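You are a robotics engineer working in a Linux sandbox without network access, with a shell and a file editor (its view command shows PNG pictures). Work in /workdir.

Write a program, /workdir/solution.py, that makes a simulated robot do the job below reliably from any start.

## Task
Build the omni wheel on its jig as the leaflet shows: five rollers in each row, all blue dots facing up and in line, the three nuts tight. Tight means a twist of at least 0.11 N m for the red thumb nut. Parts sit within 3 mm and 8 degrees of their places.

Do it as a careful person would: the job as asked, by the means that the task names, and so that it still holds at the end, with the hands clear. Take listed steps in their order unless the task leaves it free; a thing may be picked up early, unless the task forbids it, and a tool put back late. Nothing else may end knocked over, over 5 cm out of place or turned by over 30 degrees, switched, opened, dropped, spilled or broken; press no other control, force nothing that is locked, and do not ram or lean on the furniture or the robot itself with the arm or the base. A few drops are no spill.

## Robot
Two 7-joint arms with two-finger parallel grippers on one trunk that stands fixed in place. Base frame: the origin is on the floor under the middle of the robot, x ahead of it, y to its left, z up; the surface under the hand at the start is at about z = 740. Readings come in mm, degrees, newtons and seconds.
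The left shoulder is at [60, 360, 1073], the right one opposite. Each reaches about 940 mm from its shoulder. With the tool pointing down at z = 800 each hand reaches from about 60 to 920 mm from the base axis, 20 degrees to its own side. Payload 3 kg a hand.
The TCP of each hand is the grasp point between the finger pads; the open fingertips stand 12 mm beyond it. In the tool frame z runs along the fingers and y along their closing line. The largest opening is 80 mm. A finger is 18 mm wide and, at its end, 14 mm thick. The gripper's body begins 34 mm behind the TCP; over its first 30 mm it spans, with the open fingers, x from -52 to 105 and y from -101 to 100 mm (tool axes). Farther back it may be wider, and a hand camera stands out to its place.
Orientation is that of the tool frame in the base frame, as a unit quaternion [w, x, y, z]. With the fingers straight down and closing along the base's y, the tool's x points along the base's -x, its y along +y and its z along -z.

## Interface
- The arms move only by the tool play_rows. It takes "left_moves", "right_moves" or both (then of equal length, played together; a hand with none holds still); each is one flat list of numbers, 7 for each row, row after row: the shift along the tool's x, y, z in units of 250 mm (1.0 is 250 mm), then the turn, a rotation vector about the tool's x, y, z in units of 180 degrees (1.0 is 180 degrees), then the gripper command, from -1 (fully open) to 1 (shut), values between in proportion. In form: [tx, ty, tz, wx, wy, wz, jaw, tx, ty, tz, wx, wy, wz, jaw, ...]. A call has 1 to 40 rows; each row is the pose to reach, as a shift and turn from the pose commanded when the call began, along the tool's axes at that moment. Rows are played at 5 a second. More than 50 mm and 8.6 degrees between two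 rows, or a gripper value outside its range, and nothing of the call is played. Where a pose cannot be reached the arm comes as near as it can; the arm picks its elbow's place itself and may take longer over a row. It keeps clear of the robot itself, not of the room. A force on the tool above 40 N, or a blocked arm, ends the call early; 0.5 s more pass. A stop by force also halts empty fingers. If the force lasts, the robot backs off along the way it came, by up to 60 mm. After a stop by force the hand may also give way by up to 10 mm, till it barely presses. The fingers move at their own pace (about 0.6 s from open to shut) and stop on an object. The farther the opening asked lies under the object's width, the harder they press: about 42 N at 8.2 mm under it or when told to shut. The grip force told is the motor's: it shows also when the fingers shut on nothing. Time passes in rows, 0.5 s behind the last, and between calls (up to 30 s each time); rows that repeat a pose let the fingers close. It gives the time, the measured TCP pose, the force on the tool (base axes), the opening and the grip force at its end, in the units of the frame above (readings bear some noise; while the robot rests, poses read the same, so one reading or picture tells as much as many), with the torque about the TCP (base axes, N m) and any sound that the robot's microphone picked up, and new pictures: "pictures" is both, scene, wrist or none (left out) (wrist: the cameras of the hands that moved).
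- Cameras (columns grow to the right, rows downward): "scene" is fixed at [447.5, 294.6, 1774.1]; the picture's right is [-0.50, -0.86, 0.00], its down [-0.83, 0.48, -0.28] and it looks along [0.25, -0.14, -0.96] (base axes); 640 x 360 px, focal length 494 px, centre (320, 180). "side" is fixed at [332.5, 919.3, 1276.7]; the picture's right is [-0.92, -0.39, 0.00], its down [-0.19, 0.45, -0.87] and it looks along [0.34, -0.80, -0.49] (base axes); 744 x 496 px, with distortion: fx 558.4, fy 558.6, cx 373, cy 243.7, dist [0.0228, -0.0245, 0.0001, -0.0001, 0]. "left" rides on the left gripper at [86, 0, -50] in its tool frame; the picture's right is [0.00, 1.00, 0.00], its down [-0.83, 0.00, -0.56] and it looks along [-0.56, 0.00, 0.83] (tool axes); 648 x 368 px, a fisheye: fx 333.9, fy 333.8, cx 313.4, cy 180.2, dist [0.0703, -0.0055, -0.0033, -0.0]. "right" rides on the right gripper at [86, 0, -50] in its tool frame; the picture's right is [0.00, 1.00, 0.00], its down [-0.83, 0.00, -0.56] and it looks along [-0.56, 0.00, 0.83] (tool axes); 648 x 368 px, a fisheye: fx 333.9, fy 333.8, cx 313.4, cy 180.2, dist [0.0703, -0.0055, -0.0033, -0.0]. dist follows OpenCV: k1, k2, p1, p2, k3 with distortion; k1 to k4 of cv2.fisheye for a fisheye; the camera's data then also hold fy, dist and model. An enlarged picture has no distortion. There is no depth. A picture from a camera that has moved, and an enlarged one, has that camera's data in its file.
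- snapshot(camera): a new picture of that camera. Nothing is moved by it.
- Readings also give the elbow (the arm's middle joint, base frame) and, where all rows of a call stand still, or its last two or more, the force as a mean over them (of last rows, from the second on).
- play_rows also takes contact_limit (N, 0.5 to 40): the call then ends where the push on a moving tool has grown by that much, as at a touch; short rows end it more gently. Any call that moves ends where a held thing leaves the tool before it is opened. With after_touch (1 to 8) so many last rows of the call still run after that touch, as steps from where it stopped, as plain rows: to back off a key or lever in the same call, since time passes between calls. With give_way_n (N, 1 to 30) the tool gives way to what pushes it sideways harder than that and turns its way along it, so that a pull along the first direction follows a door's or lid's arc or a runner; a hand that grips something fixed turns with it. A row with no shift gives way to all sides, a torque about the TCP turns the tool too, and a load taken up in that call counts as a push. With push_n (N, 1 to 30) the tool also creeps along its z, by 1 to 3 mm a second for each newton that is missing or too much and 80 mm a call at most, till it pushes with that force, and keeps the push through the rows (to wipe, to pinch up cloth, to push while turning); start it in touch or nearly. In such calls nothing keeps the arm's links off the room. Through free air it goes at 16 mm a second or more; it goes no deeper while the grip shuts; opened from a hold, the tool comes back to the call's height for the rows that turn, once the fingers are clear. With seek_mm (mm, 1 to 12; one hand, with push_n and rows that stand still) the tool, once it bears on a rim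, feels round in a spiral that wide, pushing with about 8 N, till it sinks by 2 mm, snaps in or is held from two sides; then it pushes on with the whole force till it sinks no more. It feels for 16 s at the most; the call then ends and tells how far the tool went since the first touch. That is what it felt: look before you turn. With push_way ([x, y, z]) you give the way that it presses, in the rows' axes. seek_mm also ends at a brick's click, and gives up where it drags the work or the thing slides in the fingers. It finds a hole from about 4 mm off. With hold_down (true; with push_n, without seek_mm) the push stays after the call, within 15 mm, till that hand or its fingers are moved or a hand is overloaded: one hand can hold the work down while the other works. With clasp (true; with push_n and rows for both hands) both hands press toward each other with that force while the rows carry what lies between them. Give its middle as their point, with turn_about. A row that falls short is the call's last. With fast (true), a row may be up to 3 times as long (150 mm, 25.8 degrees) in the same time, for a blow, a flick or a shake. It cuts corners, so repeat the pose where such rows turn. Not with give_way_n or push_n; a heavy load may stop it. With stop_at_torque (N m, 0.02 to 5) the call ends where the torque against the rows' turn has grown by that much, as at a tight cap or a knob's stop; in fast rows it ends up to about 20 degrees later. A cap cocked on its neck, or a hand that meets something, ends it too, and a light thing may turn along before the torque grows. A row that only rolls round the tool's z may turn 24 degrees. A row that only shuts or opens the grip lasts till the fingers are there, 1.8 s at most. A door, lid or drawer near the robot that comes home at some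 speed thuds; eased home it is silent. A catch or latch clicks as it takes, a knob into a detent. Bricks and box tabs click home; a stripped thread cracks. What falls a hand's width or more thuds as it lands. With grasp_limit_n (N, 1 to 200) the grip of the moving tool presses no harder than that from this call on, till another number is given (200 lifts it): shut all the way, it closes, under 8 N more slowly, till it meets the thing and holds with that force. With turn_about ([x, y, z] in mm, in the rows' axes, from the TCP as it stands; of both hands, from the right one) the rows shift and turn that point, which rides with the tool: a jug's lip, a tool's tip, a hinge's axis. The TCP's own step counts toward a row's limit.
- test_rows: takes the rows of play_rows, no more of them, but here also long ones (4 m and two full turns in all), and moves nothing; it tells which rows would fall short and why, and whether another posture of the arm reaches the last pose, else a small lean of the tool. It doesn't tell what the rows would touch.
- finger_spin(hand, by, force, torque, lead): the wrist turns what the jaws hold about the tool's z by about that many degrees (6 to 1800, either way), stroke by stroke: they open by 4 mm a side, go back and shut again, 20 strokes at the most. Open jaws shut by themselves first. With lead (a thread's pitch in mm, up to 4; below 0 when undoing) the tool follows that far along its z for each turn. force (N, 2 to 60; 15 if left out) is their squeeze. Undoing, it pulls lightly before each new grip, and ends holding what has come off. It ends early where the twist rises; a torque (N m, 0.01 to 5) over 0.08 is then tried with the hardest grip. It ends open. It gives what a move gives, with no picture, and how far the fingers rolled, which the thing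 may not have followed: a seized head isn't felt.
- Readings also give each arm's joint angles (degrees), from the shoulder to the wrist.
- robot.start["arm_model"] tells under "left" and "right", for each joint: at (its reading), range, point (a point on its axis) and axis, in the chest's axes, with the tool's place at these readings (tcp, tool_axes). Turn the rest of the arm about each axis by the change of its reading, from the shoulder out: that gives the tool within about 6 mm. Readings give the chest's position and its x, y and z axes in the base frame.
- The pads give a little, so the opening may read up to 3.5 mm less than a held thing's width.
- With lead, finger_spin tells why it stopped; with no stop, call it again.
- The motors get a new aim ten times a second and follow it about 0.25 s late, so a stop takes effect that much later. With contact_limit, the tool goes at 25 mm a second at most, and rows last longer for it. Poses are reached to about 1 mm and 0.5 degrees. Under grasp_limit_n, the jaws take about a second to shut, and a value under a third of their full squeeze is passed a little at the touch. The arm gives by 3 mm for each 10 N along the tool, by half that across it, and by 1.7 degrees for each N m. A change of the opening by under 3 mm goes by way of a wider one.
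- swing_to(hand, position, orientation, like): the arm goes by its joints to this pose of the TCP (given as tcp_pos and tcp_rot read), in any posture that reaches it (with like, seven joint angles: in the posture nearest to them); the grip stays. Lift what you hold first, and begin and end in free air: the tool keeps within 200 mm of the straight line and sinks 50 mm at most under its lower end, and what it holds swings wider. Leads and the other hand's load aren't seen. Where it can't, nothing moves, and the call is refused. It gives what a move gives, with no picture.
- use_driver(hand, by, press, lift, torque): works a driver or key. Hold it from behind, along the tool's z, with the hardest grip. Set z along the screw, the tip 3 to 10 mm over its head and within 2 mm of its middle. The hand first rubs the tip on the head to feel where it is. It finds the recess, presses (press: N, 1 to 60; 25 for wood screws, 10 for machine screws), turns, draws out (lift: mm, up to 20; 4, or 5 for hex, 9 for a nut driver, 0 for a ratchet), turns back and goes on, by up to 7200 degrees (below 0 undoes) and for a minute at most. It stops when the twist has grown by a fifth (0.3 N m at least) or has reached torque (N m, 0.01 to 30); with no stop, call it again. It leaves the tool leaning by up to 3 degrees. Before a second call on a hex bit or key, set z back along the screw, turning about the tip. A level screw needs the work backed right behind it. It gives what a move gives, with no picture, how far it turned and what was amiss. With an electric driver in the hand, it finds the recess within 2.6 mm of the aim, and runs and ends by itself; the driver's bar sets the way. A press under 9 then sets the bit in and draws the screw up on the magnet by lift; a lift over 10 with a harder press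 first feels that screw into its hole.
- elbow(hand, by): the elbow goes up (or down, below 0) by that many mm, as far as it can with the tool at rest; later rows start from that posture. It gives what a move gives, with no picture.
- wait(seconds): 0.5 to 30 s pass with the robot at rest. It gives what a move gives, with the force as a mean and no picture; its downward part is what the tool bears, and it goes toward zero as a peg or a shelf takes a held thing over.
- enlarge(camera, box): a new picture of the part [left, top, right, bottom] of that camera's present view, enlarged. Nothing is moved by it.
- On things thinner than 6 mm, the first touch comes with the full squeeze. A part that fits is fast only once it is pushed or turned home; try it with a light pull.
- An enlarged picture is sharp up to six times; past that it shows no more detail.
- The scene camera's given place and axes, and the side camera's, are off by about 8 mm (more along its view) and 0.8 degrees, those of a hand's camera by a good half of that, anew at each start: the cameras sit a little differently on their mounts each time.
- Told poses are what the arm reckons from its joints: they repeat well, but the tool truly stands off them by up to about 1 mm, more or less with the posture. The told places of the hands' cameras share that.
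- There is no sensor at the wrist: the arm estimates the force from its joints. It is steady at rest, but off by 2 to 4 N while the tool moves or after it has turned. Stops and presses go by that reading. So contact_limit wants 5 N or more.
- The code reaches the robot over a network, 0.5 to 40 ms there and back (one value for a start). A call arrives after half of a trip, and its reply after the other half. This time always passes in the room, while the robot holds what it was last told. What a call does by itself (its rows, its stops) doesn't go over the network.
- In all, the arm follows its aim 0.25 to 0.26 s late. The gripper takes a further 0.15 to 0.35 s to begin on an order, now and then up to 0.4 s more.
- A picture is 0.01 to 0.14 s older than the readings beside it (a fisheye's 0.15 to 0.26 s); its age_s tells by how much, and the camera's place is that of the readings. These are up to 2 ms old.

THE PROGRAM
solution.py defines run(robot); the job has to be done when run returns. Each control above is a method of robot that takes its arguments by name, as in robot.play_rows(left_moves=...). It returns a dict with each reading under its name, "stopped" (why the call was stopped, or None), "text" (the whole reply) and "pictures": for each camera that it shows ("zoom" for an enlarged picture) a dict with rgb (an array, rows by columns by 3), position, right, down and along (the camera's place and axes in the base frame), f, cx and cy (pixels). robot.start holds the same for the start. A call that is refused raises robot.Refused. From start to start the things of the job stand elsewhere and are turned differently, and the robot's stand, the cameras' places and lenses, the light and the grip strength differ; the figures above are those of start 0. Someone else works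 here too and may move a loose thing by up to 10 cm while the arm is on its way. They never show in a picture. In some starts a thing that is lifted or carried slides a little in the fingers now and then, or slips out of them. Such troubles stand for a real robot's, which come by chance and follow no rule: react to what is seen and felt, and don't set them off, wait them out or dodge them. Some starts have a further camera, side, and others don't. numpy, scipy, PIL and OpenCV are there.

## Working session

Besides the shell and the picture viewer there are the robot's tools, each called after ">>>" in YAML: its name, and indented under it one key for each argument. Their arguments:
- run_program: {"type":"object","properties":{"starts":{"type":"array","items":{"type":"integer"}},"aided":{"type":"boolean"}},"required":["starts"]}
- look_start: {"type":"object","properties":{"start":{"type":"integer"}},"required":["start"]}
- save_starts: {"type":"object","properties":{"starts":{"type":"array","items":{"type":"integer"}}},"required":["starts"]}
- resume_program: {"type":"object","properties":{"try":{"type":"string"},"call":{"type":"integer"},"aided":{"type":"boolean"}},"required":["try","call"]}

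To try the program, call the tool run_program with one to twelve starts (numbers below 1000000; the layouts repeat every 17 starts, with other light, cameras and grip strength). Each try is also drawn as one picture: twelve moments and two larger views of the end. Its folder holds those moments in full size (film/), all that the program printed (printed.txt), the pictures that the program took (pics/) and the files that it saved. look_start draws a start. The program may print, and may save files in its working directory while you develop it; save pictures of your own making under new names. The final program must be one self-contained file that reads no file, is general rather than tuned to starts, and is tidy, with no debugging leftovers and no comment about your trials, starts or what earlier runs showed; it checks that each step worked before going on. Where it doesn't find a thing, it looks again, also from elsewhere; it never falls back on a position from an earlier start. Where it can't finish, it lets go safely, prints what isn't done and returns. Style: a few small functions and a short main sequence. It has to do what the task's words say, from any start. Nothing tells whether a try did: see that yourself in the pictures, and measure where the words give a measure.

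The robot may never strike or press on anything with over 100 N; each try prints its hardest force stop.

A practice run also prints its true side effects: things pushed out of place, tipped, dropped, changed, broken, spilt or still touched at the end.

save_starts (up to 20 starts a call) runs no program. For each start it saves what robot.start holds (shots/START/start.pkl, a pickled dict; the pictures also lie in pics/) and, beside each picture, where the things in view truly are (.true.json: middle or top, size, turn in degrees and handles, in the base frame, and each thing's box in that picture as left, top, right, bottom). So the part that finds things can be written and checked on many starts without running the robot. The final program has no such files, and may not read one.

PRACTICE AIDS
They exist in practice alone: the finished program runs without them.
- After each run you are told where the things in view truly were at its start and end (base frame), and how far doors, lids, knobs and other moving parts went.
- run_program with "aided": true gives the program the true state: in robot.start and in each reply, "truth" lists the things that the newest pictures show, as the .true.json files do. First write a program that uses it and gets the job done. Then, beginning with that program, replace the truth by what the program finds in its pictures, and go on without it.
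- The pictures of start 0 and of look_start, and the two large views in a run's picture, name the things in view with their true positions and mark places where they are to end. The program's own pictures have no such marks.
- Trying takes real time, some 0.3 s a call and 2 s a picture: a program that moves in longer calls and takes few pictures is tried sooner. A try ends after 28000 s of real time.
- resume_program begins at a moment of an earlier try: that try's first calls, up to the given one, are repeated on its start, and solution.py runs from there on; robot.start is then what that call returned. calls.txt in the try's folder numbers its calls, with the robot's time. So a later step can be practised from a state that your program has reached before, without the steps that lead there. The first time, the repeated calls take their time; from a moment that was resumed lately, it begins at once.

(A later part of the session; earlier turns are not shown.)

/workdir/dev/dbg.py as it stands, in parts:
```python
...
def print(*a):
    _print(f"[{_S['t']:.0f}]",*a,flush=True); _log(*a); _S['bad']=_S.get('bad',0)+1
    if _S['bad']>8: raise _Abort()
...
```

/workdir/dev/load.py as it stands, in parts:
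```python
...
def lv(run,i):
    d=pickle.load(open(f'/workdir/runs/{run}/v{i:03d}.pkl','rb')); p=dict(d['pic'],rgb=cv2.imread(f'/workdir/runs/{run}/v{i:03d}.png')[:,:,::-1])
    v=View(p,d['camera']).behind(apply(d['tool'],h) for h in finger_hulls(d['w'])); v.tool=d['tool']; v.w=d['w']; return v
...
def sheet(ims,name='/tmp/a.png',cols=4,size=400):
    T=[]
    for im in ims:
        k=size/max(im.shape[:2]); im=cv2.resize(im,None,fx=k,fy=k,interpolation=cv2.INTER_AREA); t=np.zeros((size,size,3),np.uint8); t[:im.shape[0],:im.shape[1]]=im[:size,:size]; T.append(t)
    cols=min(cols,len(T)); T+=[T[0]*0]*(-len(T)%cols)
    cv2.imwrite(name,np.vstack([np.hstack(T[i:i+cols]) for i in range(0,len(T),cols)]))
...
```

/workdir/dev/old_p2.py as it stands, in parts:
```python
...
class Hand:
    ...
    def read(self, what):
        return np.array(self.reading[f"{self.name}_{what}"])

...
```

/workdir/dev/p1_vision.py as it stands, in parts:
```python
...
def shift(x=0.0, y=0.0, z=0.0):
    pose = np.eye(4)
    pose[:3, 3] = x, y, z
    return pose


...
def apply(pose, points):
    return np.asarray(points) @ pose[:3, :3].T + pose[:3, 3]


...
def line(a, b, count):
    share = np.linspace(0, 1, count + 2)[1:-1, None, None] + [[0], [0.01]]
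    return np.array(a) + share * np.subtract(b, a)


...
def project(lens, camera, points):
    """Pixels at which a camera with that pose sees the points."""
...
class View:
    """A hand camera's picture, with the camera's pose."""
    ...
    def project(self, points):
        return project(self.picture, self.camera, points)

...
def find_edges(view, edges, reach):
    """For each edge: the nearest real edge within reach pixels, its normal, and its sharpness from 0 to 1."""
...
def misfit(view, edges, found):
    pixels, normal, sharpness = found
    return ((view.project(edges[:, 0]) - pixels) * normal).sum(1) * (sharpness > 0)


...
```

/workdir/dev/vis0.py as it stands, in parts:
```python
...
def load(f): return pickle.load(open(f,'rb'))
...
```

```bash
cd /workdir; python3 - <<'E'
import cv2,numpy as np
a=cv2.imread('runs/022_start17/s1.png'); b=cv2.imread('runs/021_start17/v047.png')
import re
L=open('runs/021_start17/log.txt').read(); i=int(re.findall(r'load v(\d+)',L)[0]); c=cv2.imread(f'runs/021_start17/v{i:03d}.png')
cv2.imwrite('/tmp/a.png',np.hstack([cv2.resize(x,(520,520)) for x in (a,b,c)]))
E
grep -E "CAL|load" runs/021_start17/log.txt; for r in runs/018_start* runs/021_start{19,21,22}; do echo $r; grep -E "CAL" $r/log.txt;  grep -A1 "PICKED roller" $r/log.txt | grep load | sed 's/.*\[ */ /' | awk '{printf "%s,%s,%s  ",$1,$2,$3}'; echo; done
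```

```text
[25|39] CAL right [-2.74  0.2   5.59 -0.16  0.07  0.23] [675.8 130.3 777.8   0.    0. ]
[51|73] CAL left [ 0.79  1.66 -0.92 -0.23 -0.58 -0.05] [676.7 129.4 776.7  -0.1   0. ]
[291|505]   load v131 1.00 [-0.24 -0.95 -1.01  0.05 -0.   -0.12]
runs/018_start0
[25|37] CAL right [ 0.11 -2.6   1.34  0.32 -0.2  -0.19] [675.8 130.7 778.   -0.1   0. ]
[52|67] CAL left [-2.2  -1.72  7.65  0.67  0.11 -0.13] [677.1 129.7 777.8  -0.1   0. ]
-2.08,-1.62,1.09  1.07,0.15,0.27  1.25,1.06,0.34  -0.15,0.48,-0.54  1.95,-0.54,-0.18  1.21,2.05,0.85  0.39,1.42,0.47  0.89,-0.81,0.65  0.5,0.25,0.34  2.34,-1.98,0.01  
runs/018_start1
[26|35] CAL right [-1.92 -3.15  3.1  -0.04  0.17 -0.13] [673.9  30.3 777.6   0.    0. ]
[52|65] CAL left [-1.48 -0.78 -0.5  -0.11  0.05  0.01] [674.5  30.8 779.3  -0.1   0. ]
-0.24,1.54,0.31  -1.27,-1.,-0.58  0.16,1.93,-0.33  -0.01,0.88,0.75  -0.89,0.45,0.35  -0.14,0.79,0.95  0.71,1.17,0.82  0.53,1.87,0.18  -0.46,1.33,-0.52  0.34,0.87,0.69  
runs/018_start11
[25|36] CAL right [-3.33 -3.16 -6.68  0.11 -0.07  0.11] [675.3  29.7 777.2   0.1   0. ]
[52|67] CAL left [-0.8   0.03  3.34  0.07  0.44 -0.15] [673.4  30.1 778.    0.1   0. ]
0.58,-1.08,-0.62  0.67,-0.12,0.16  0.52,-0.5,-0.1  -0.31,0.2,0.65  2.22,-1.67,0.3  -0.51,-0.87,0.21  1.42,-1.21,-0.26  -0.37,-1.76,-0.03  -0.68,-0.54,-0.03  1.35,-1.47,-0.28  
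runs/018_start3
[26|36] CAL right [ 1.13 -3.69 -5.88  0.26  0.75  0.49] [726.1  30.3 778.3  -0.    0. ]
[53|67] CAL left [ 1.88 -0.62 -3.93 -0.08 -0.29  0.16] [726.2  28.5 778.6  -0.1   0. ]
1.96,1.17,0.22  0.65,-0.8,0.11  -0.69,-2.02,0.61  0.62,-0.82,0.44  -0.66,-0.65,-0.73  -0.12,1.4,0.01  0.3,-1.05,0.17  -0.51,-1.73,0.35  3.11,0.31,-0.35  1.85,1.1,0.95  
runs/021_start19
[25|38] CAL right [-0.13  2.92 -9.18 -0.26 -0.23 -0.15] [675.6  30.2 778.1  -0.    0. ]
[51|72] CAL left [-0.34  2.25 -4.77  0.03  0.03  0.19] [676.3  31.3 778.1   0.1   0. ]
0.36,0.99,0.03  -0.41,1.31,-0.17  0.26,0.02,-1.16  0.1,0.59,0.47  -0.34,0.15,0.7  -0.13,1.21,-0.04  0.02,0.44,0.46  0.29,0.12,0.08  -0.5,-0.05,-1.18  0.17,-0.17,-0.32  
runs/021_start21
[25|38] CAL right [ 2.41  2.95 -5.72 -0.36  0.04 -0.42] [675.2 -69.  778.    0.1   0. ]
[51|73] CAL left [ 2.34 -0.76  1.67 -0.44 -0.06 -0.02] [676.8 -69.5 778.1   0.1   0. ]
-0.21,-0.34,-0.32  0.16,0.49,-0.3  -0.65,0.52,0.71  -0.15,0.06,-0.51  -0.27,-0.25,-0.19  1.01,0.71,0.65  -0.73,1.3,0.27  0.39,-0.25,0.05  0.44,0.31,-0.46  0.68,-0.74,-0.2  
runs/021_start22
[25|41] CAL right [ 1.86  1.06  7.91 -0.17 -0.04 -0.4 ] [675.1 -19.3 778.    0.    0. ]
[51|75] CAL left [-2.52  0.3  -1.87  0.04 -0.33 -0.03] [675.8 -18.4 778.2   0.1   0. ]
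0.28,0.97,-1.32  -0.27,0.58,-0.6  -0.02,0.54,-0.06  1.01,0.39,-0.09  -1.02,1.39,-0.41  -0.47,1.02,-0.2  0.53,0.73,-0.1  -2.16,1.17,-0.54  0.31,0.41,0.06  -2.92,0.85,-0.06  
```

View /tmp/a.png

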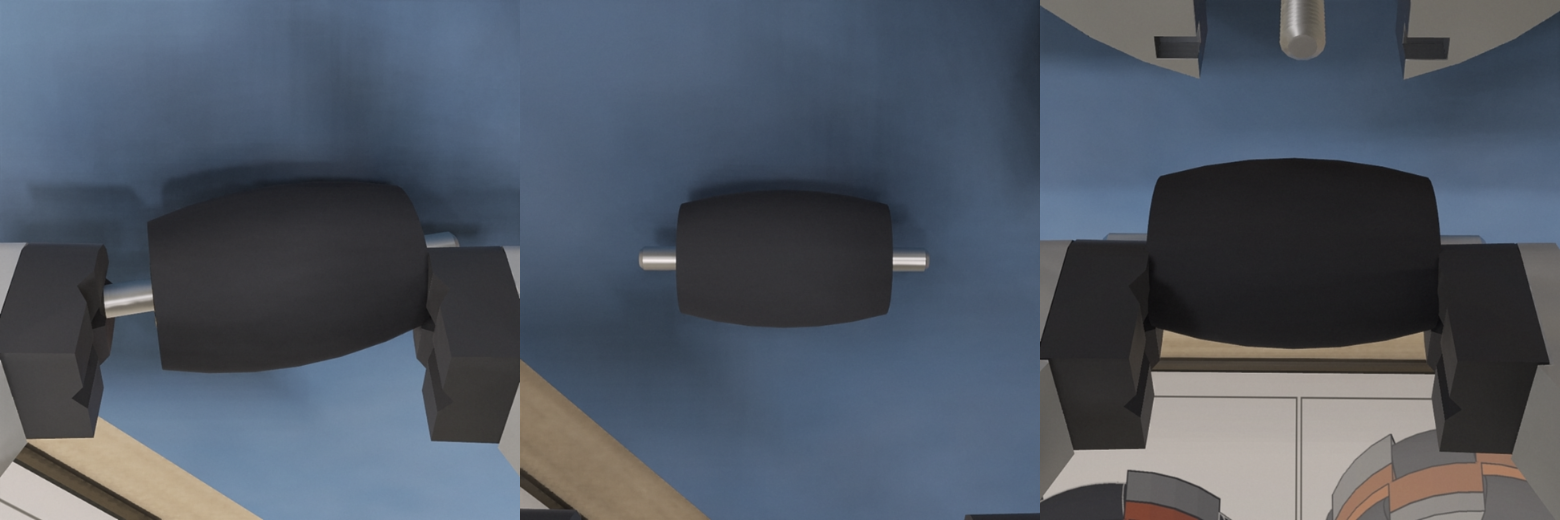

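```bash
cd /workdir/dev; cat > t_tips.py <<'E'
exec(open('/workdir/dev/load.py').read())
import re,os
ims=[];D=[]
for run in sorted(os.listdir('/workdir/runs')):
    f=f'/workdir/runs/{run}/log.txt'
    if not os.path.exists(f) or not os.path.exists(f'/workdir/runs/{run}/step0.state'): continue
    L=open(f).read(); st=pickle.load(open(f'/workdir/runs/{run}/step0.state','rb'))
    for name,m,hub in re.findall(r'CAL (\w+) \[(.*?)\] \[(.*?)\]',L):
        hub=np.array(hub.split(),float); out=[]
        for i in range(16,50):
            try: d=pickle.load(open(f'/workdir/runs/{run}/v{i:03d}.pkl','rb'))
            except Exception: break
            if d['hand']!=name or d['pic'].get('model')!='fisheye' or d['w']<79: continue
            v=lv(run,i); v=View(v.picture,v.camera)
            E=np.vstack([line([9,s*44,12],[9,s*52,12],8) for s in (-1,1)])
            p=apply(v.tool,E); fd=find_edges(v,p,9); e=misfit(v,p,fd); e1=misfit(v,apply(v.tool@shift(z=1),E),fd)
            z=np.median((-e/(e1-e+1e-9))[fd[2]>.3])
            ys=[]
            for s in (-1,1):
                E2=line([-9,s*40,8],[-9,s*40,11],6); p=apply(v.tool,E2); fd=find_edges(v,p,7); e=misfit(v,p,fd); e1=misfit(v,apply(v.tool@shift(y=1),E2),fd); ys.append(np.median(-e/(e1-e+1e-9)))
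            out.append([z,*ys])
            if len(out)==1 and run.startswith('021'):
                im=cv2.resize(np.ascontiguousarray(v.picture['rgb'][:,:,::-1]),None,fx=3,fy=3,interpolation=cv2.INTER_CUBIC)
                for u in v.project(apply(v.tool,np.vstack([E,E2,E2*[1,-1,1]]))[:,0]): cv2.circle(im,tuple(int(x) for x in (u+.5)*3),2,(0,255,0),-1)
                ims.append(im[650:1100,250:700])
        if out: print(run,name,hub[:3],np.median(out,0),np.std(out,0)); D.append([hub[2],np.median(out,0)[0]])
D=np.array(D); print(D.mean(0),D.std(0),np.corrcoef(D.T)[0,1],(D[:,0]+D[:,1]).std()); sheet(ims)
E
python3 t_tips.py
```

```text
Traceback (most recent call last):
  File "/workdir/dev/t_tips.py", line 16, in <module>
    p=apply(v.tool,E); fd=find_edges(v,p,9); e=misfit(v,p,fd); e1=misfit(v,apply(v.tool@shift(z=1),E),fd)
            ^^^^^^
AttributeError: 'View' object has no attribute 'tool'
```

View /tmp/a.png

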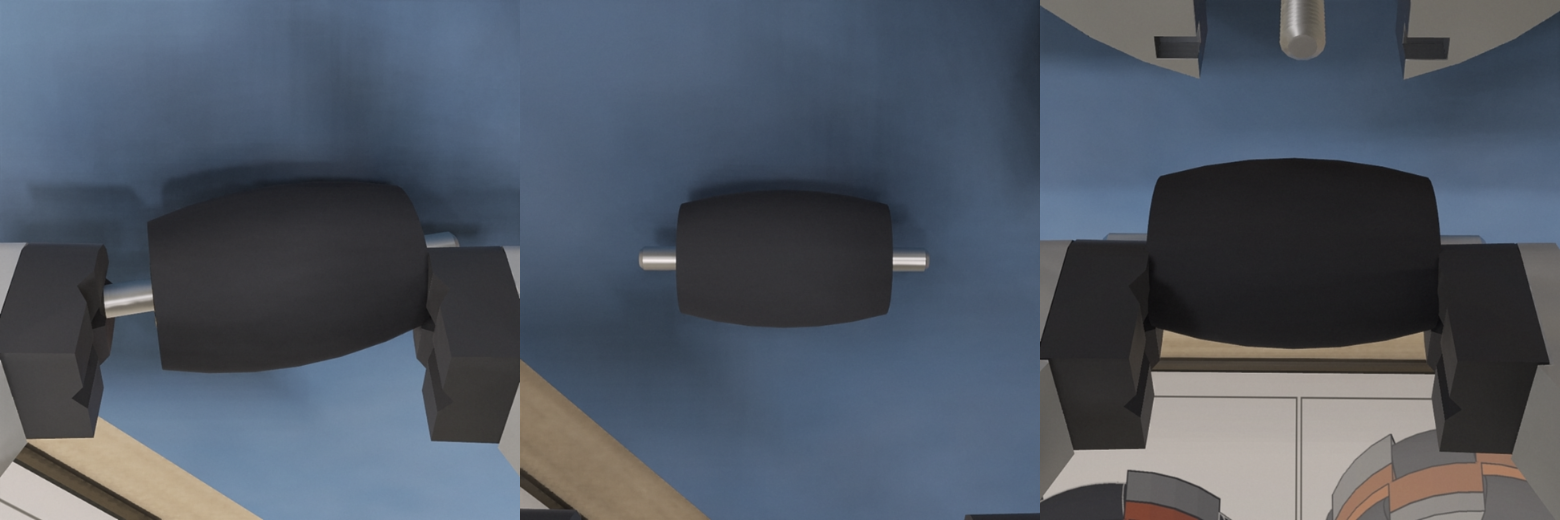

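```bash
cd /workdir/dev; sed -i 's/v=View(v.picture,v.camera)$/v=View(v.picture,v.camera); v.tool=d["tool"]/' t_tips.py; python3 t_tips.py 2>&1 | grep -v -i warn
```

```text
  return _methods._mean(a, axis=axis, dtype=dtype,
  ret = ret.dtype.type(ret / rcount)
011_start0 left [677.1 129.9 778.1] [ nan 0.27 0.2 ] [ nan 0.2  0.15]
011_start11 right [675.3  29.8 777.9] [-1.35 -1.01 -1.07] [0.99 0.06 0.52]
011_start11 left [673.5  30.  778. ] [-1.08 -1.18  0.46] [0.43 0.22 0.24]
011_start3 right [726.1  30.3 777.9] [-2.39 -0.27 -0.86] [0.1  0.12 0.79]
011_start3 left [726.   28.6 778.6] [-2.38 -1.7  -1.43] [0.17 1.84 0.13]
011_start7 right [674.4  30.6 778. ] [-1.14 -0.75 -0.69] [0.3  0.05 1.08]
011_start7 left [674.1  31.3 778.6] [-0.79  0.34  1.8 ] [0.47 0.25 0.27]
012_start0 left [677.  129.8 777.8] [-0.73  0.27 -0.  ] [1.12 0.15 0.15]
012_start11 right [675.3  29.8 777.7] [-1.08 -0.82 -0.4 ] [0.94 0.02 0.25]
012_start11 left [673.4  30.1 778.6] [-1.62 -1.43  0.25] [0.41 0.09 0.05]
012_start3 right [726.   30.4 778.2] [-3.16 -0.31 -0.93] [0.02 0.03 1.02]
012_start3 left [726.1  28.5 778.6] [-2.51 -2.29 -2.02] [0.14 1.94 0.09]
012_start5 right [674.9 -19.8 778.2] [-2.14 -0.76 -0.18] [0.1  0.04 0.03]
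012_start5 left [673.1 -20.3 778.3] [-0.53 -1.03 -0.07] [0.17 0.75 0.1 ]
018_start0 left [677.1 129.7 777.8] [ nan 0.51 0.38] [ nan 0.38 0.17]
018_start1 right [673.9  30.3 777.6] [-1.54 -0.21  0.89] [0.09 0.19 0.08]
018_start1 left [674.5  30.8 779.3] [-1.99  0.71  2.25] [0.7  0.36 0.12]
018_start11 right [675.3  29.7 777.2] [-1.04 -0.85  0.26] [0.67 0.05 0.65]
018_start11 left [673.4  30.1 778. ] [-0.72 -1.27  0.56] [0.08 0.04 0.11]
018_start3 right [726.1  30.3 778.3] [-2.63 -0.19 -0.4 ] [0.46 0.42 0.65]
018_start3 left [726.2  28.5 778.6] [-2.94 -1.65 -1.33] [0.21 0.62 0.03]
021_start17 left [676.7 129.4 776.7] [-1.6  -0.8  -1.37] [0.27 0.27 0.35]
021_start19 right [675.6  30.2 778.1] [-2.52  0.06  0.53] [0.02 0.09 0.05]
021_start19 left [676.3  31.3 778.1] [-2.09  0.44  0.49] [2.06 0.17 0.15]
021_start21 right [675.2 -69.  778. ] [-2.19  0.23  0.85] [0.12 0.21 0.18]
021_start21 left [676.8 -69.5 778.1] [-3.1   0.02  0.23] [1.57 0.25 0.2 ]
021_start22 right [675.1 -19.3 778. ] [-1.47 -0.01  0.39] [0.05 0.09 0.47]
021_start22 left [675.8 -18.4 778.2] [-2.81  0.74  1.16] [0.58 0.79 0.62]
[778.09    nan] [0.47  nan] nan nan
```

```bash
cd /workdir/dev && cat mk.sh && cat dbg.py && cat torque_test.py && wc -l p*.py
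```

```text
#!/bin/sh
cd /workdir/dev; cat p1_vision.py p2_hand.py p3_plan.py p4_task.py "$@" > ../solution.py; python3 -m py_compile ../solution.py; wc -l ../solution.py


# ================= development hooks
import pickle as _pk, time as _tm, functools as _ft
np.set_printoptions(suppress=True,linewidth=200,precision=2)
_S=dict(t=0,n=0,r0=_tm.time())
_print=print
def _log(*a):
    with open('log.txt','a') as f: _print(f"[{_S['t']:.0f}|{_tm.time()-_S['r0']:.0f}]",*a,file=f)
class _Abort(Exception): pass
def print(*a):
    _print(f"[{_S['t']:.0f}]",*a,flush=True); _log(*a); _S['bad']=_S.get('bad',0)+1
    if _S['bad']>8: raise _Abort()
_run=run
def run(robot):
    try: _run(robot)
    except _Abort: _print('aborted')
def _extra(r): return [l for l in r['text'].split('\n') if l.strip() and not l.startswith(('left_','right_','chest','t:','left joints','right joints','stops so far','truth'))]
def _wrap(name,after=None,before=None,owner=None):
    f=getattr(owner,name) if owner else globals()[name]
    @_ft.wraps(f)
    def g(*a,**k):
        if before: before(*a,**k)
        r=f(*a,**k)
        if after: after(r,*a,**k)
        return r
    if owner: setattr(owner,name,g)
    else: globals()[name]=g
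def _P(p): return np.r_[place(p),heading(p[:3,1])-90,angle_between(p[:3,2],[0,0,1])].round(1)
def _aplay(r,h,poses,**k):
    _S['t']=h.reading['t']; e=_extra(h.reading)
    if _S['t']>2200: raise _Abort()
    if not r or e: _log('  play',h.name,r,'miss',to_numbers(inv(poses[-1])@h.pose()),'F',h.reading[h.name+'_force'],'w',h.width(),[x.replace('the force on the tool changed by as much as was asked; the commanded pose now lies on the row','').replace("'s line, as far along as the tool got",'contact')[:160] for x in e])
_wrap('play',_aplay,owner=Hand)
def _aview(v,h,pic):
    _S['n']+=1; pic['id']=_S['n']
    cv2.imwrite(f"v{_S['n']:03d}.png",pic['rgb'][:,:,::-1])
    _pk.dump(dict(pic={k:x for k,x in pic.items() if k!='rgb'},camera=v.camera,tool=h.pose(),w=h.width(),hand=h.name),open(f"v{_S['n']:03d}.pkl",'wb'))
_wrap('view',_aview,owner=Hand)
def _note(view,**k):
    with open('notes.pkl','ab') as f: _pk.dump(dict(id=view.picture['id'],**k),f)
def _arec(r,view,part,near,radius):
    _note(view,kind='rec',part=part.name,near=near,radius=radius,found=r and (r.part.name,r.pose))
    _log('   rec v%d'%view.picture['id'],part.name,near.round(0),'->',*((r.part.name,_P(r.pose),round(likeness(view,r.part,r.pose),2)) if r else [None]))
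_wrap('recognise',_arec)
_wrap('calibrate',lambda r,h,hub:_log('CAL',h.name,to_numbers(h.mount),_P(r)))
def _asurvey(r,b,*a,**k): _log('SURVEY missing',[b.missing(p) for p in (ROLLER,MIDDLE,SIDE,NUT)],'n',len(b.loose))
_wrap('survey',_asurvey)
def _apick(h,b,t,s): _log('PICKED',t.part.name,h.name,'grip',t.part.grips.index(h.grip),'w',h.width(),_P(h.aim),'J',h.reading[h.name+'_joint angles'])
_wrap('pick',_apick,lambda b,t,s:_log('PICK',t.part.name,_P(t.pose)))
_wrap('put_down',lambda r,b,h:_log('PUT',_P(h.aim)))
_wrap('measure_load',lambda r,h:_log('  load',_last(),to_numbers(h.grip.pose@h.load.pose)))
_wrap('measure_wheel',lambda r,b,v,*a:_log('  wheel',_last(),to_numbers(inv(b.board)@b.hub)[[0,1,2,5]]))
_wrap('line_up',lambda g,b,h,s,t:_log('  lined',to_numbers(inv(g)@h.pose())))
_wrap('fit_part',lambda g,b,h,s,t:_log('FITTED',s.part.name,b.seats.index(s),h.name,'twist',round(h.twist(h.aim)),to_numbers(inv(g)@h.pose()),'F',h.reading[h.name+'_force']))
def _alike(r,v,part,pose): _S['like']=(round(float(r),2),v,part,pose)
_wrap('likeness',_alike)
def _last():
    l,v,part,pose=_S['like']; _note(v,kind='fit',part=part.name,found=(part.name,pose)); return 'v%d %.2f'%(v.picture['id'],l)
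_wrap('check_seat',lambda e,b,h,s:_log('  SEAT',b.seats.index(s),s.filled,round(s.height,1),_last(),to_numbers(inv(b.hub@s.pose)@_S['like'][3])))
def _aswing(r,h,p):
    t=_S['t']; _S['t']=h.reading['t']; _log('  swing',h.name,'%.1fs'%(_S['t']-t),to_numbers(inv(p)@h.pose()),h.reading[h.name+'_joint angles'],[x[:100] for x in _extra(h.reading)])
_wrap('swing',_aswing,owner=Hand)
_W=[]
_wrap('width',lambda w,h:_W.append(w) if _S.get('tt')!=h.reading['t'] and not _S.update(tt=h.reading['t']) else 0,owner=Hand)
_wrap('squeeze',lambda g,h:_S.update(g=g,F=h.reading[h.name+'_force'],e=to_numbers(inv(h.aim)@h.pose())[:3]),owner=Hand)
_wrap('stroke',lambda r,h,sq,n:_log('   stroke',h.name,'%.2f'%r,'g',_S['g'],_W[:-1],'e',_S['e'],'F',_S['F']),lambda *a:_W.clear())
_wrap('rock',None,lambda b,s:_log('ROCK'))
_wrap('screw_down',lambda r,b,s:_log('TIGHT'),lambda b,s:_log('SCREW'))
def _state(b,name):
    _pk.dump(dict(hub=b.hub,board=b.board,posts=b.posts,filled=[s.filled for s in b.seats],loose=[(t.part.name,t.pose) for t in b.loose],t=_S['t'],
      hands={h.name:dict(offset=h.offset,mount=h.mount,eye=h.eye,aim=h.aim,opening=h.opening,shoulder=h.shoulder,lens={k:(x if k!='rgb' else np.zeros((368,648,0))) for k,x in h.lens.items()},load=h.load and (h.load.part.name,h.load.pose,h.load.part.grips.index(h.grip))) for h in b.hands}),open(name+'.state','wb'))
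_wrap('do_step',None,lambda b,s:(_state(b,'step%d'%b.seats.index(s[0])),_log('STEP',s[0].part.name)))
_ds=do_step
def do_step(b,s):
    _ds(b,s)
    if s[0].part is not NUT: return
    h=active(b); grip=NUT.grips[0]
    def yaw(point):
        T=h.robot.snapshot(camera=h.name)['truth']
        return [(t['name'][:10],t['centre'],t.get('yaw'),t['tilt']) for t in T if 'roller' not in t['name'] and 'plate' not in t['name'] and norm(np.array(t['centre'])[:2]-point[:2])<25]
    for seat in s:
        h=min(b.hands,key=lambda h:h.effort(b.hub@seat.pose@wound_back(b,h,seat)@grip.pose@turn(z=90))+apart(h.aim,b.hub)/100)
        tool=b.hub@seat.pose@wound_back(b,h,seat)@shift(z=.8)@grip.pose; h.opening=21
        travel(b,h,shift(z=40)@tool); _log('YAW',yaw(place(tool)))
        h.move(tool,5,contact_limit=9); h.settle(tool,.35)
        h.roll(0,0,60,grasp_limit_n=16); h.roll(21,0,-60); _log('YAW 16N',yaw(place(tool)))
        h.roll(0,0,60,grasp_limit_n=200); h.roll(21,0,-60); _log('YAW full',yaw(place(tool)))
        h.move(shift(z=40)@h.aim,14)
  474 p1_vision.py
  206 p2_hand.py
  196 p3_plan.py
  409 p4_task.py
 1285 total
```

```bash
cd /workdir/dev && cat p1_vision.py
```

```text
"""Builds the omni wheel on its jig: rollers, middle plate, rollers, side plate, nuts.

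Lengths are in mm and angles in degrees; a pose is a 4 x 4 matrix in the base frame.
"""
from contextlib import suppress
from copy import copy
from dataclasses import dataclass
from itertools import product

import cv2
import numpy as np
from numpy.linalg import inv, norm
from scipy import ndimage
from scipy.optimize import least_squares
from scipy.spatial.transform import Rotation

# ---------------------------------------------------------------- the kit's measures

TABLE_Z = 740.0
BOARD = 170.0, 340.0, 8.0   # half depth, half width and thickness of the board round the jig
JIG = 30.6                  # the hub's top face over the board
RIM = 60.35                 # radius of the hub and the plates
CORE = 30.1                 # from the wheel's axis to the back of a roller's pocket
POCKET = 17.65              # half the width of a pocket
AXLE = 51.0                 # from the wheel's axis to a roller's axle
AXLE_DEPTH = 2.4            # a seated axle lies this far under the plate's top face
STUD_CIRCLE = 21.0
STUD_HEIGHT = 39.4
PITCH = 0.8
STROKE = 165                # how far the wrist turns a nut with one grip
TIGHT = 0.11                # N m
LEVER = 0.006               # N m that a nut gets, for each newton of squeeze, when the fingers slide round it


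# ---------------------------------------------------------------- poses

def shift(x=0.0, y=0.0, z=0.0):
    pose = np.eye(4)
    pose[:3, 3] = x, y, z
    return pose


def turn(x=0.0, y=0.0, z=0.0):
    pose = np.eye(4)
    pose[:3, :3] = cv2.Rodrigues(np.radians([x, y, z]))[0]
    return pose


def down(yaw=0.0, pitch=0.0):
    """Fingers down; at yaw 0 the camera is on the robot's side, and pitch lifts it over the fingers."""
    return turn(z=yaw) @ turn(y=180 + pitch)


def from_numbers(numbers):
    return shift(*numbers[:3]) @ turn(*numbers[3:])


def to_numbers(pose):
    return np.r_[pose[:3, 3], Rotation.from_matrix(pose[:3, :3]).as_rotvec(degrees=True)]


def place(pose):
    return pose[:3, 3]


def apply(pose, points):
    return np.asarray(points) @ pose[:3, :3].T + pose[:3, 3]


def moved_to(pose, point):
    return shift(*(point - place(pose))) @ pose


def heading(vector):
    return np.degrees(np.arctan2(vector[1], vector[0]))


def angle_between(a, b):
    return np.degrees(np.arccos(np.clip(np.dot(a, b) / norm(a) / norm(b), -1, 1)))


def apart(a, b):
    """Distance between two poses, seen from above."""
    return norm(a[:2, 3] - b[:2, 3])


def close(a, b, distance, angle):
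    way = to_numbers(inv(a) @ b)
    return norm(way[:3]) < distance and norm(way[3:]) < angle


def between(start, end, step):
    """Poses along the straight way from start to end, without the first."""
    way = to_numbers(inv(start) @ end)
    count = int(max(norm(way[:3]) / step, norm(way[3:]) / 8.4)) + 1
    return [start @ from_numbers(way * (i + 1) / count) for i in range(count)]


# ---------------------------------------------------------------- the parts
# Edges are arrays of point pairs: a point on the edge and one just further along it.

def line(a, b, count):
    share = np.linspace(0, 1, count + 2)[1:-1, None, None] + [[0], [0.01]]
    return np.array(a) + share * np.subtract(b, a)


def arc(middle, radius, count, start=0.0, end=360.0):
    angle = np.radians(start + (end - start) * (np.arange(count)[:, None] + [0.5, 0.51]) / count)
    return middle + radius * np.stack([np.cos(angle), np.sin(angle), 0 * angle], -1)


def ring(middle, radius, count):
    return arc(middle, radius, count)[:, 0]


def lathe(profile):
    """Corners of the solid that (radius, height) pairs sweep round z."""
    return np.vstack([ring([0, 0, z], radius, 48) for radius, z in profile])


def polar(radius, angle):
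    return apply(turn(z=angle), [radius, 0, 0])


ORIGIN = np.zeros(3)
STUDS = [polar(STUD_CIRCLE, angle) for angle in (0, 120, 240)]
DOT = polar(21.55, 60)


@dataclass(eq=False)
class Grip:
    pose: np.ndarray            # of the tool, in the part's frame
    width: float
    drawback: float = 0.0       # a part can be fitted only from a grip without one
    pitch: float = 0.0          # of the tool, when it lays the part down


@dataclass(eq=False)
class Part:
    name: str
    hull: np.ndarray            # corners of its convex hull
    rests: list                 # for each side that it can lie on, its attitudes there
    slack: list                 # how freely it may shift along and turn round its axes, for a fit
    twins: list                 # turns that leave it looking the same
    grips: list
    edges: np.ndarray = None    # of a plate's top face; round parts are known by their silhouette
    first_pocket: float = 0.0
    thickness: float = 0.0


@dataclass(eq=False)
class Thing:
    part: Part
    pose: np.ndarray


def plate_edges(first_pocket, slots, holes):
    pocket = [line([CORE, -POCKET, 0], [CORE, POCKET, 0], 12), arc(ORIGIN, RIM, 14, 18, 54)]
    for side in (-1, 1):
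        wall, end, near, far = side * POCKET, side * 24.75, AXLE - 2.25, AXLE + 2.25
        pocket.append(line([CORE, wall, 0], [near if slots else 58, wall, 0], 8))
        if slots:
            pocket += [line([near, wall, 0], [near, end, 0], 3), line([far, wall, 0], [far, end, 0], 3),
                       line([near, end, 0], [far, end, 0], 2)]
    edges = [apply(turn(z=first_pocket + 72 * i), np.vstack(pocket)) for i in range(5)]
    return np.vstack(edges + [arc(middle, radius, int(8 + 2 * radius)) for middle, radius in holes + [(DOT, 4.42)]])


def plate(name, thickness, first_pocket, slots, holes):
    """A plate's frame is on its top face, with x through a stud. It is held in the corners of two pockets."""
    grips = [Grip(turn(z=first_pocket + 72 * i) @ shift(16.8, 0, max(3, 13.8 - thickness)) @ down(yaw), 56)
             for i, yaw in product(range(5), (0, 180))]
    return Part(name, lathe([(RIM, 0), (RIM, -thickness), (40, -thickness), (20, -thickness)]),
                [[turn(z=angle) for angle in range(0, 72, 4)]], [9, 9, 15, 5, 5, 5], [np.eye(4)], grips,
                plate_edges(first_pocket, slots, holes), first_pocket, thickness)


def roller():
    """A roller's axle is its y axis. It is held by its end faces, over the pins, or else across the barrel."""
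    barrel = lathe([(11.4 - s * s / 123, s) for s in np.linspace(-17, 17, 13)])
    twins = [turn(z=flip) @ turn(y=roll) for flip, roll in product((0, 180), range(-40, 41, 5))]
    across = [Grip(shift(y=aside) @ down(90, pitch) @ shift(z=-8.5 - abs(aside) / 9), 21.5, 1 + abs(aside) / 3, pitch)
              for pitch, aside in product(range(-30, 41, 5), (0, -9, 9))]
    return Part("roller", apply(turn(x=90), barrel), [[turn(z=angle) for angle in range(0, 180, 10)]],
                [8, 8, 8, 8, 0.01, 8], twins, [Grip(down() @ shift(z=-15.8), 33)] + across)


def nut():
    """A nut's axis is its z axis. Slanted grips reach under things, steep ones stand it up, others topple it."""
    def slant(pitch, aside=0):
        return shift(aside, 0, abs(pitch) / 6.2 - 4) @ down(0, pitch) @ shift(z=-12)

    rests = [[np.eye(4)], [turn(z=angle) @ turn(y=90) for angle in range(0, 180, 15)],
             [turn(z=angle) @ turn(y=lean) for angle, lean in product(range(0, 360, 20), (30, 60))]]
    twins = [turn(y=flip) @ turn(z=angle) for flip, angle in product((0, 180), range(0, 360, 15))]
    slanted = [Grip(slant(pitch, aside), 13, 1 + abs(aside), pitch)
               for pitch, aside in product(range(-30, 31, 10), (0, -3, 3, -6, 6))]
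    steep = [Grip(shift(z=aside) @ down(0, pitch) @ shift(z=-10.5), 13, drawback + abs(aside), np.clip(pitch, -30, 40))
             for (pitch, drawback), aside in product(((70, 1), (-60, 1), (90, 7)), (0, -3, 3))]
    toppling = [Grip(turn(y=180) @ slant(pitch), 13, 1, 10 - pitch) for pitch in (-30, 40)]
    by_faces = [Grip(turn(x=side) @ shift(z=-8.5), 10.5, 20) for side in (-90, 90)]
    return Part("nut", lathe([(6.65, -5.6), (7.4, -4.85), (7.4, 4.85), (6.65, 5.6)]), rests, [8, 8, 8, 0.7, 0.7, 0.01],
                twins, [Grip(down() @ shift(z=-8.5), 13), *steep, *slanted, *toppling, *by_faces])


BORES = [(ORIGIN, 11.9)] + [(stud, 2.75) for stud in STUDS]
HUB = plate("hub", 14.7, 0, True, [(polar(9, 90), 2.25), (polar(9, -90), 2.25)])
MIDDLE = plate("middle plate", 23.5, 36, True, BORES)
SIDE = plate("side plate", 9.0, 36, False, BORES)
PLATES = HUB, MIDDLE, SIDE
ROLLER, NUT = roller(), nut()


def size(part):
    return norm(part.hull, axis=1).max()


def corners(thing):
    return apply(thing.pose, thing.part.hull)


# ---------------------------------------------------------------- seeing

def camera_pose(picture):
    pose = shift(*picture["position"])
    pose[:3, :3] = Rotation.from_matrix(np.c_[picture["right"], picture["down"], picture["along"]]).as_matrix()
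    return pose


def project(lens, camera, points):
    """Pixels at which a camera with that pose sees the points."""
    local = apply(inv(camera), points)
    flat = local[..., :2] / np.maximum(local[..., 2:], 5.0)
    if lens.get("model") == "fisheye":
        radius = np.maximum(norm(flat, axis=-1, keepdims=True), 1e-9)
        angle = np.arctan(radius)
        flat = flat / radius * angle * np.polyval([*lens["dist"][::-1], 1], angle ** 2)
    return flat * [lens["f"], lens.get("fy", lens["f"])] + [lens["cx"] - 0.5, lens["cy"] - 0.5]


def sample(image, pixels):
    grid = np.clip(pixels, -9, 9999).astype(np.float32).reshape(len(pixels), -1, 2)
    return cv2.remap(image, grid, None, cv2.INTER_LINEAR).reshape(pixels.shape[:-1] + image.shape[2:])


class View:
    """A hand camera's picture, with the camera's pose."""

    def __init__(self, picture, camera):
        self.picture, self.camera = picture, camera
        self.rgb = cv2.GaussianBlur(picture["rgb"].astype(np.float32), (0, 0), 1.0)
        self.tone = 16 * np.sqrt(self.rgb)
        self.clear = np.pad(np.ones(np.subtract(self.rgb.shape[:2], 6), np.float32), 3)

    def project(self, points):
        return project(self.picture, self.camera, points)

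    def behind(self, bodies):
        """The same view, without what these convex bodies hide."""
        view = copy(self)
        view.clear = self.clear.copy()
        for points in bodies:
            cv2.fillConvexPoly(view.clear, cv2.convexHull(self.project(points).round().astype(np.int32)), 0)
        return view

    def sees(self, points):
        return sample(self.clear, self.project(points)) > 0.99

    def colours(self, points):
        return sample(self.rgb, self.project(points))

    def slant(self, points):
        """Tangent of the angle between the line of sight and the vertical."""
        ray = points - place(self.camera)
        return norm(ray[..., :2], axis=-1) / np.abs(ray[..., 2])

    def pixel_size(self, point):
        return norm(point - place(self.camera)) / self.picture["f"]

    def at_height(self, points, z):
        """Where the lines of sight through the points reach that height."""
        eye = place(self.camera)
        return eye + (points - eye) * (z - eye[2]) / (points[..., 2:] - eye[2])

    def middle(self, z):
        return self.at_height(apply(self.camera, [0, 0, 100]), z)


def level_grid(middle, half, step):
    offsets = np.arange(-round(half / step), round(half / step) + 1) * step
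    return middle + np.stack(np.meshgrid(offsets, offsets, [0.0], indexing="ij"), -1)[:, :, 0]


def outline(view, part, pose):
    """The part's edges as they show in this view, in the part's frame."""
    if part in PLATES:
        return part.edges
    pixels = view.project(apply(pose, part.hull))
    order = cv2.convexHull(pixels.astype(np.float32), returnPoints=False)[:, 0]
    order = np.r_[order, order[0]]
    way = np.r_[0, np.cumsum(norm(np.diff(pixels[order], axis=0), axis=1))]
    stops = (np.arange(80)[:, None] + [0.0, 0.05]) * way[-1] / 80
    return np.stack([np.interp(stops, way, column) for column in part.hull[order].T], -1)


def find_edges(view, edges, reach):
    """For each edge: the nearest real edge within reach pixels, its normal, and its sharpness from 0 to 1."""
    pixels, further = np.moveaxis(view.project(edges), 1, 0)
    along = (further - pixels) / (norm(further - pixels, axis=1, keepdims=True) + 1e-12)
    normal = along[:, ::-1] * [-1, 1]
    steps = np.arange(-reach - 1, reach + 1.01, 0.5)
    across = pixels[:, None] + steps[:, None] * normal[:, None]
    profile = sum(sample(view.tone, across + k * along[:, None]) for k in (-1.5, 0, 1.5)) / 3
    slope = 2 * norm(np.gradient(profile, axis=1), axis=2)
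    before, here, after = slope[:, :-2], slope[:, 1:-1], slope[:, 2:]
    peaks = (here > before) & (here >= after) & (here > 2.0) & (sample(view.clear, across)[:, 1:-1] > 0.99)
    sharpness = peaks * np.minimum(here / 12, 1)
    best = np.arange(len(edges)), (sharpness * np.exp(-(steps[1:-1] / reach) ** 2)).argmax(1)
    bend = np.minimum(before[best] - 2 * here[best] + after[best], -1e-6)
    offset = steps[1:-1][best[1]] + np.clip(0.25 * (before[best] - after[best]) / bend, -0.5, 0.5)
    return pixels + offset[:, None] * normal, normal, sharpness[best] * view.sees(edges[:, 0])


def misfit(view, edges, found):
    pixels, normal, sharpness = found
    return ((view.project(edges[:, 0]) - pixels) * normal).sum(1) * (sharpness > 0)


def agreement(view, edges, roughness=0.25):
    """The share of the edges in sight that lie on an edge of the picture."""
    tolerance = max(0.9, roughness / view.pixel_size(edges.mean((0, 1))))
    found = find_edges(view, edges, 3 * tolerance)
    hits = (np.abs(misfit(view, edges, found)) < tolerance) * np.sqrt(found[2])
    return hits.sum() / max(view.sees(edges[:, 0]).sum(), 0.25 * len(edges))


def soften(errors, scale):
    """Residuals whose squares give the Cauchy loss, so that stray edges count little."""
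    return np.sign(errors) * np.sqrt(np.log1p((errors / scale) ** 2))


def fit(view, part, pose, slack, reaches=(3.0, 2.0, 1.2, 0.7, 0.5)):
    """Moves the pose, within about slack along and round its own axes, till its outline fits the view."""
    change = np.zeros(6)
    for reach in reaches:
        now = pose @ from_numbers(change)
        edges, pixels = outline(view, part, now), max(2.0, reach / view.pixel_size(place(now)))
        found = find_edges(view, apply(now, edges), pixels)

        def residuals(numbers):
            errors = misfit(view, apply(pose @ from_numbers(numbers), edges), found)
            return np.r_[found[2] * soften(errors, pixels / 4), numbers / slack]

        change = least_squares(residuals, change, max_nfev=12).x
    return pose @ from_numbers(change)


def edge_directions(view, grid):
    """Edges on a level grid as complex numbers of twice their angle, at most 1 long."""
    tone = sample(view.tone, view.project(grid))
    slope = np.gradient(tone, axis=0) + 1j * np.gradient(tone, axis=1)
    field = -(slope ** 2).sum(2) / ((np.abs(slope) ** 2).sum(2) + 16)
    return ndimage.gaussian_filter(field * ndimage.binary_erosion(view.sees(grid), iterations=2), 1.0)


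def search(view, part, attitudes, middle, radius, count=1):
    """Slides the part level by up to radius round middle; gives the best matches, each at a place of its own."""
    step = max(size(part) / 50, radius / 110, view.pixel_size(middle))
    pad = round(2 * size(part) / step)
    grid = level_grid(middle, radius + pad * step, step)
    field, scores = edge_directions(view, grid), []
    span = len(field) - 2 * pad
    for attitude in attitudes:
        pose = moved_to(attitude, middle)
        flat = (view.at_height(apply(pose, outline(view, part, pose)), middle[2]) - middle)[..., :2] / step
        weights = np.exp(-2j * np.angle((flat[:, 1] - flat[:, 0]) @ [1, 1j])).astype(np.complex64)
        cells = np.clip(flat[:, 0].round().astype(int) + pad, 0, 2 * pad)
        scores.append(sum(weight * field[i:i + span, j:j + span] for (i, j), weight in zip(cells, weights)).real)
    best, which = np.max(scores, 0), np.argmax(scores, 0)
    peaks = np.argwhere(best == ndimage.maximum_filter(best, pad))
    peaks = peaks[np.argsort(-best[tuple(peaks.T)])[:count]]
    return [moved_to(attitudes[which[i, j]], grid[i + pad, j + pad]) for i, j in peaks]


def hues(rgb):
    """Red against green and blue against green, as logarithms."""
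    level = np.log(rgb + 6.0)
    return level[..., 0] - level[..., 1], level[..., 2] - level[..., 1]


def is_red(rgb):
    red, blue = hues(rgb)
    return (red > 0.3) & (red + blue > 0.33) & (red + 3 * blue > 0)


def is_orange(rgb):
    red, blue = hues(rgb)
    return (red > 0.33) & (blue < -0.22)


def is_black(rgb):
    red, blue = hues(rgb)
    return (np.abs(red) < 0.22) & (np.abs(blue - red) < 0.36) & (rgb.max(-1) < 125)


def likeness(view, part, pose):
    """How well, from 0 to 1, outline and colour show that part there."""
    edges = outline(view, part, pose)
    merit = agreement(view, apply(pose, edges), 0.4 if part is NUT else 0.25)
    if part in PLATES:
        return merit
    right = (is_red if part is NUT else is_black)(view.colours(apply(pose, 0.7 * edges[:, 0])))
    return merit * min(1.0, right.mean() / 0.7)


def dot_contrast(view, pose):
    """How much bluer a plate is at its dot than beside it."""
    inner, outer = (apply(pose, ring(DOT, radius, 16)) for radius in (2.2, 7.0))
    if view.sees(inner).mean() < 0.5:
        return 0.0
    blueness = [-np.median(np.subtract(*hues(view.colours(points)))) for points in (inner, outer)]
    return blueness[0] - blueness[1]


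def identify_plate(view, found):
    """Tells which plate has the outline that was found, and turns it by its blue dot."""
    orange = is_orange(view.colours(apply(found.pose, ring(ORIGIN, 27, 32)))).mean() > 0.5
    part = MIDDLE if orange else SIDE if agreement(view, apply(found.pose, arc(*BORES[0], 32))) > 0.55 else HUB
    turns = [found.pose @ turn(z=found.part.first_pocket - part.first_pocket + 72 * i) for i in range(5)]
    pose = max(turns, key=lambda turned: dot_contrast(view, turned))
    return Thing(part, pose) if dot_contrast(view, pose) > 0.1 else None


def shadow(pose):
    """Corners of the dark patch under a roller, where its own edge can't be told."""
    points = apply(pose, 0.85 * ROLLER.hull)
    points[:, 2] = apply(pose, ROLLER.hull)[:, 2].min()
    return points


def recognise(view, part, near, radius):
    """The thing of that shape lying within radius of a point, if there is one; likelier poses are preferred."""
    best, best_pose = 0.0, None
    for attitudes, rise in product(part.rests, (0, 0.04, -0.04, 0.08)):
        pose, = search(view, part, attitudes, near + rise * (place(view.camera) - near), radius)
        lit = view.behind([shadow(pose)] if part is ROLLER else [])
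        pose = fit(lit, part, pose, part.slack, np.geomspace(1 + size(part) / 12, 0.5, 5))
        merit = likeness(lit, part, pose)
        if merit > best + 0.04:
            best, best_pose = merit, pose
        if best > 0.88:
            break
    if best < (0.6 if part in PLATES else 0.72):
        return None
    return identify_plate(view, Thing(part, best_pose)) if part in PLATES else Thing(part, best_pose)


def candidates(view, part, floor):
    """Places in a wide view where such a part seems to lie on a floor of that height."""
    if part in PLATES:
        poses = [fit(view, part, pose, part.slack, (6, 4, 2)) for rise in (30, 8)
                 for pose in search(view, part, part.rests[0], view.middle(floor + rise), 220, 3)]
        return [place(pose) for pose in poses
                if likeness(view, part, pose) > 0.45 and view.sees(apply(pose, part.edges[:, 0])).mean() > 0.6]
    grid = level_grid(view.middle(floor + 7), 330, 1.5)
    rgb, seen = view.colours(grid), view.sees(grid) & (view.slant(grid) < 1.2)
    if part is NUT:
        mask, width = is_red(rgb), 9
    else:
        light = rgb.max(-1)
        mask, width = (light < 0.68 * ndimage.grey_closing(light, 31)) & is_black(rgb), 13
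    share = ndimage.gaussian_filter(1.0 * (mask & seen), width / 3)
    whole = ndimage.minimum_filter(seen, 2 * width)
    return list(grid[(share == ndimage.maximum_filter(share, 2 * width)) & (share > 0.3) & whole])
```

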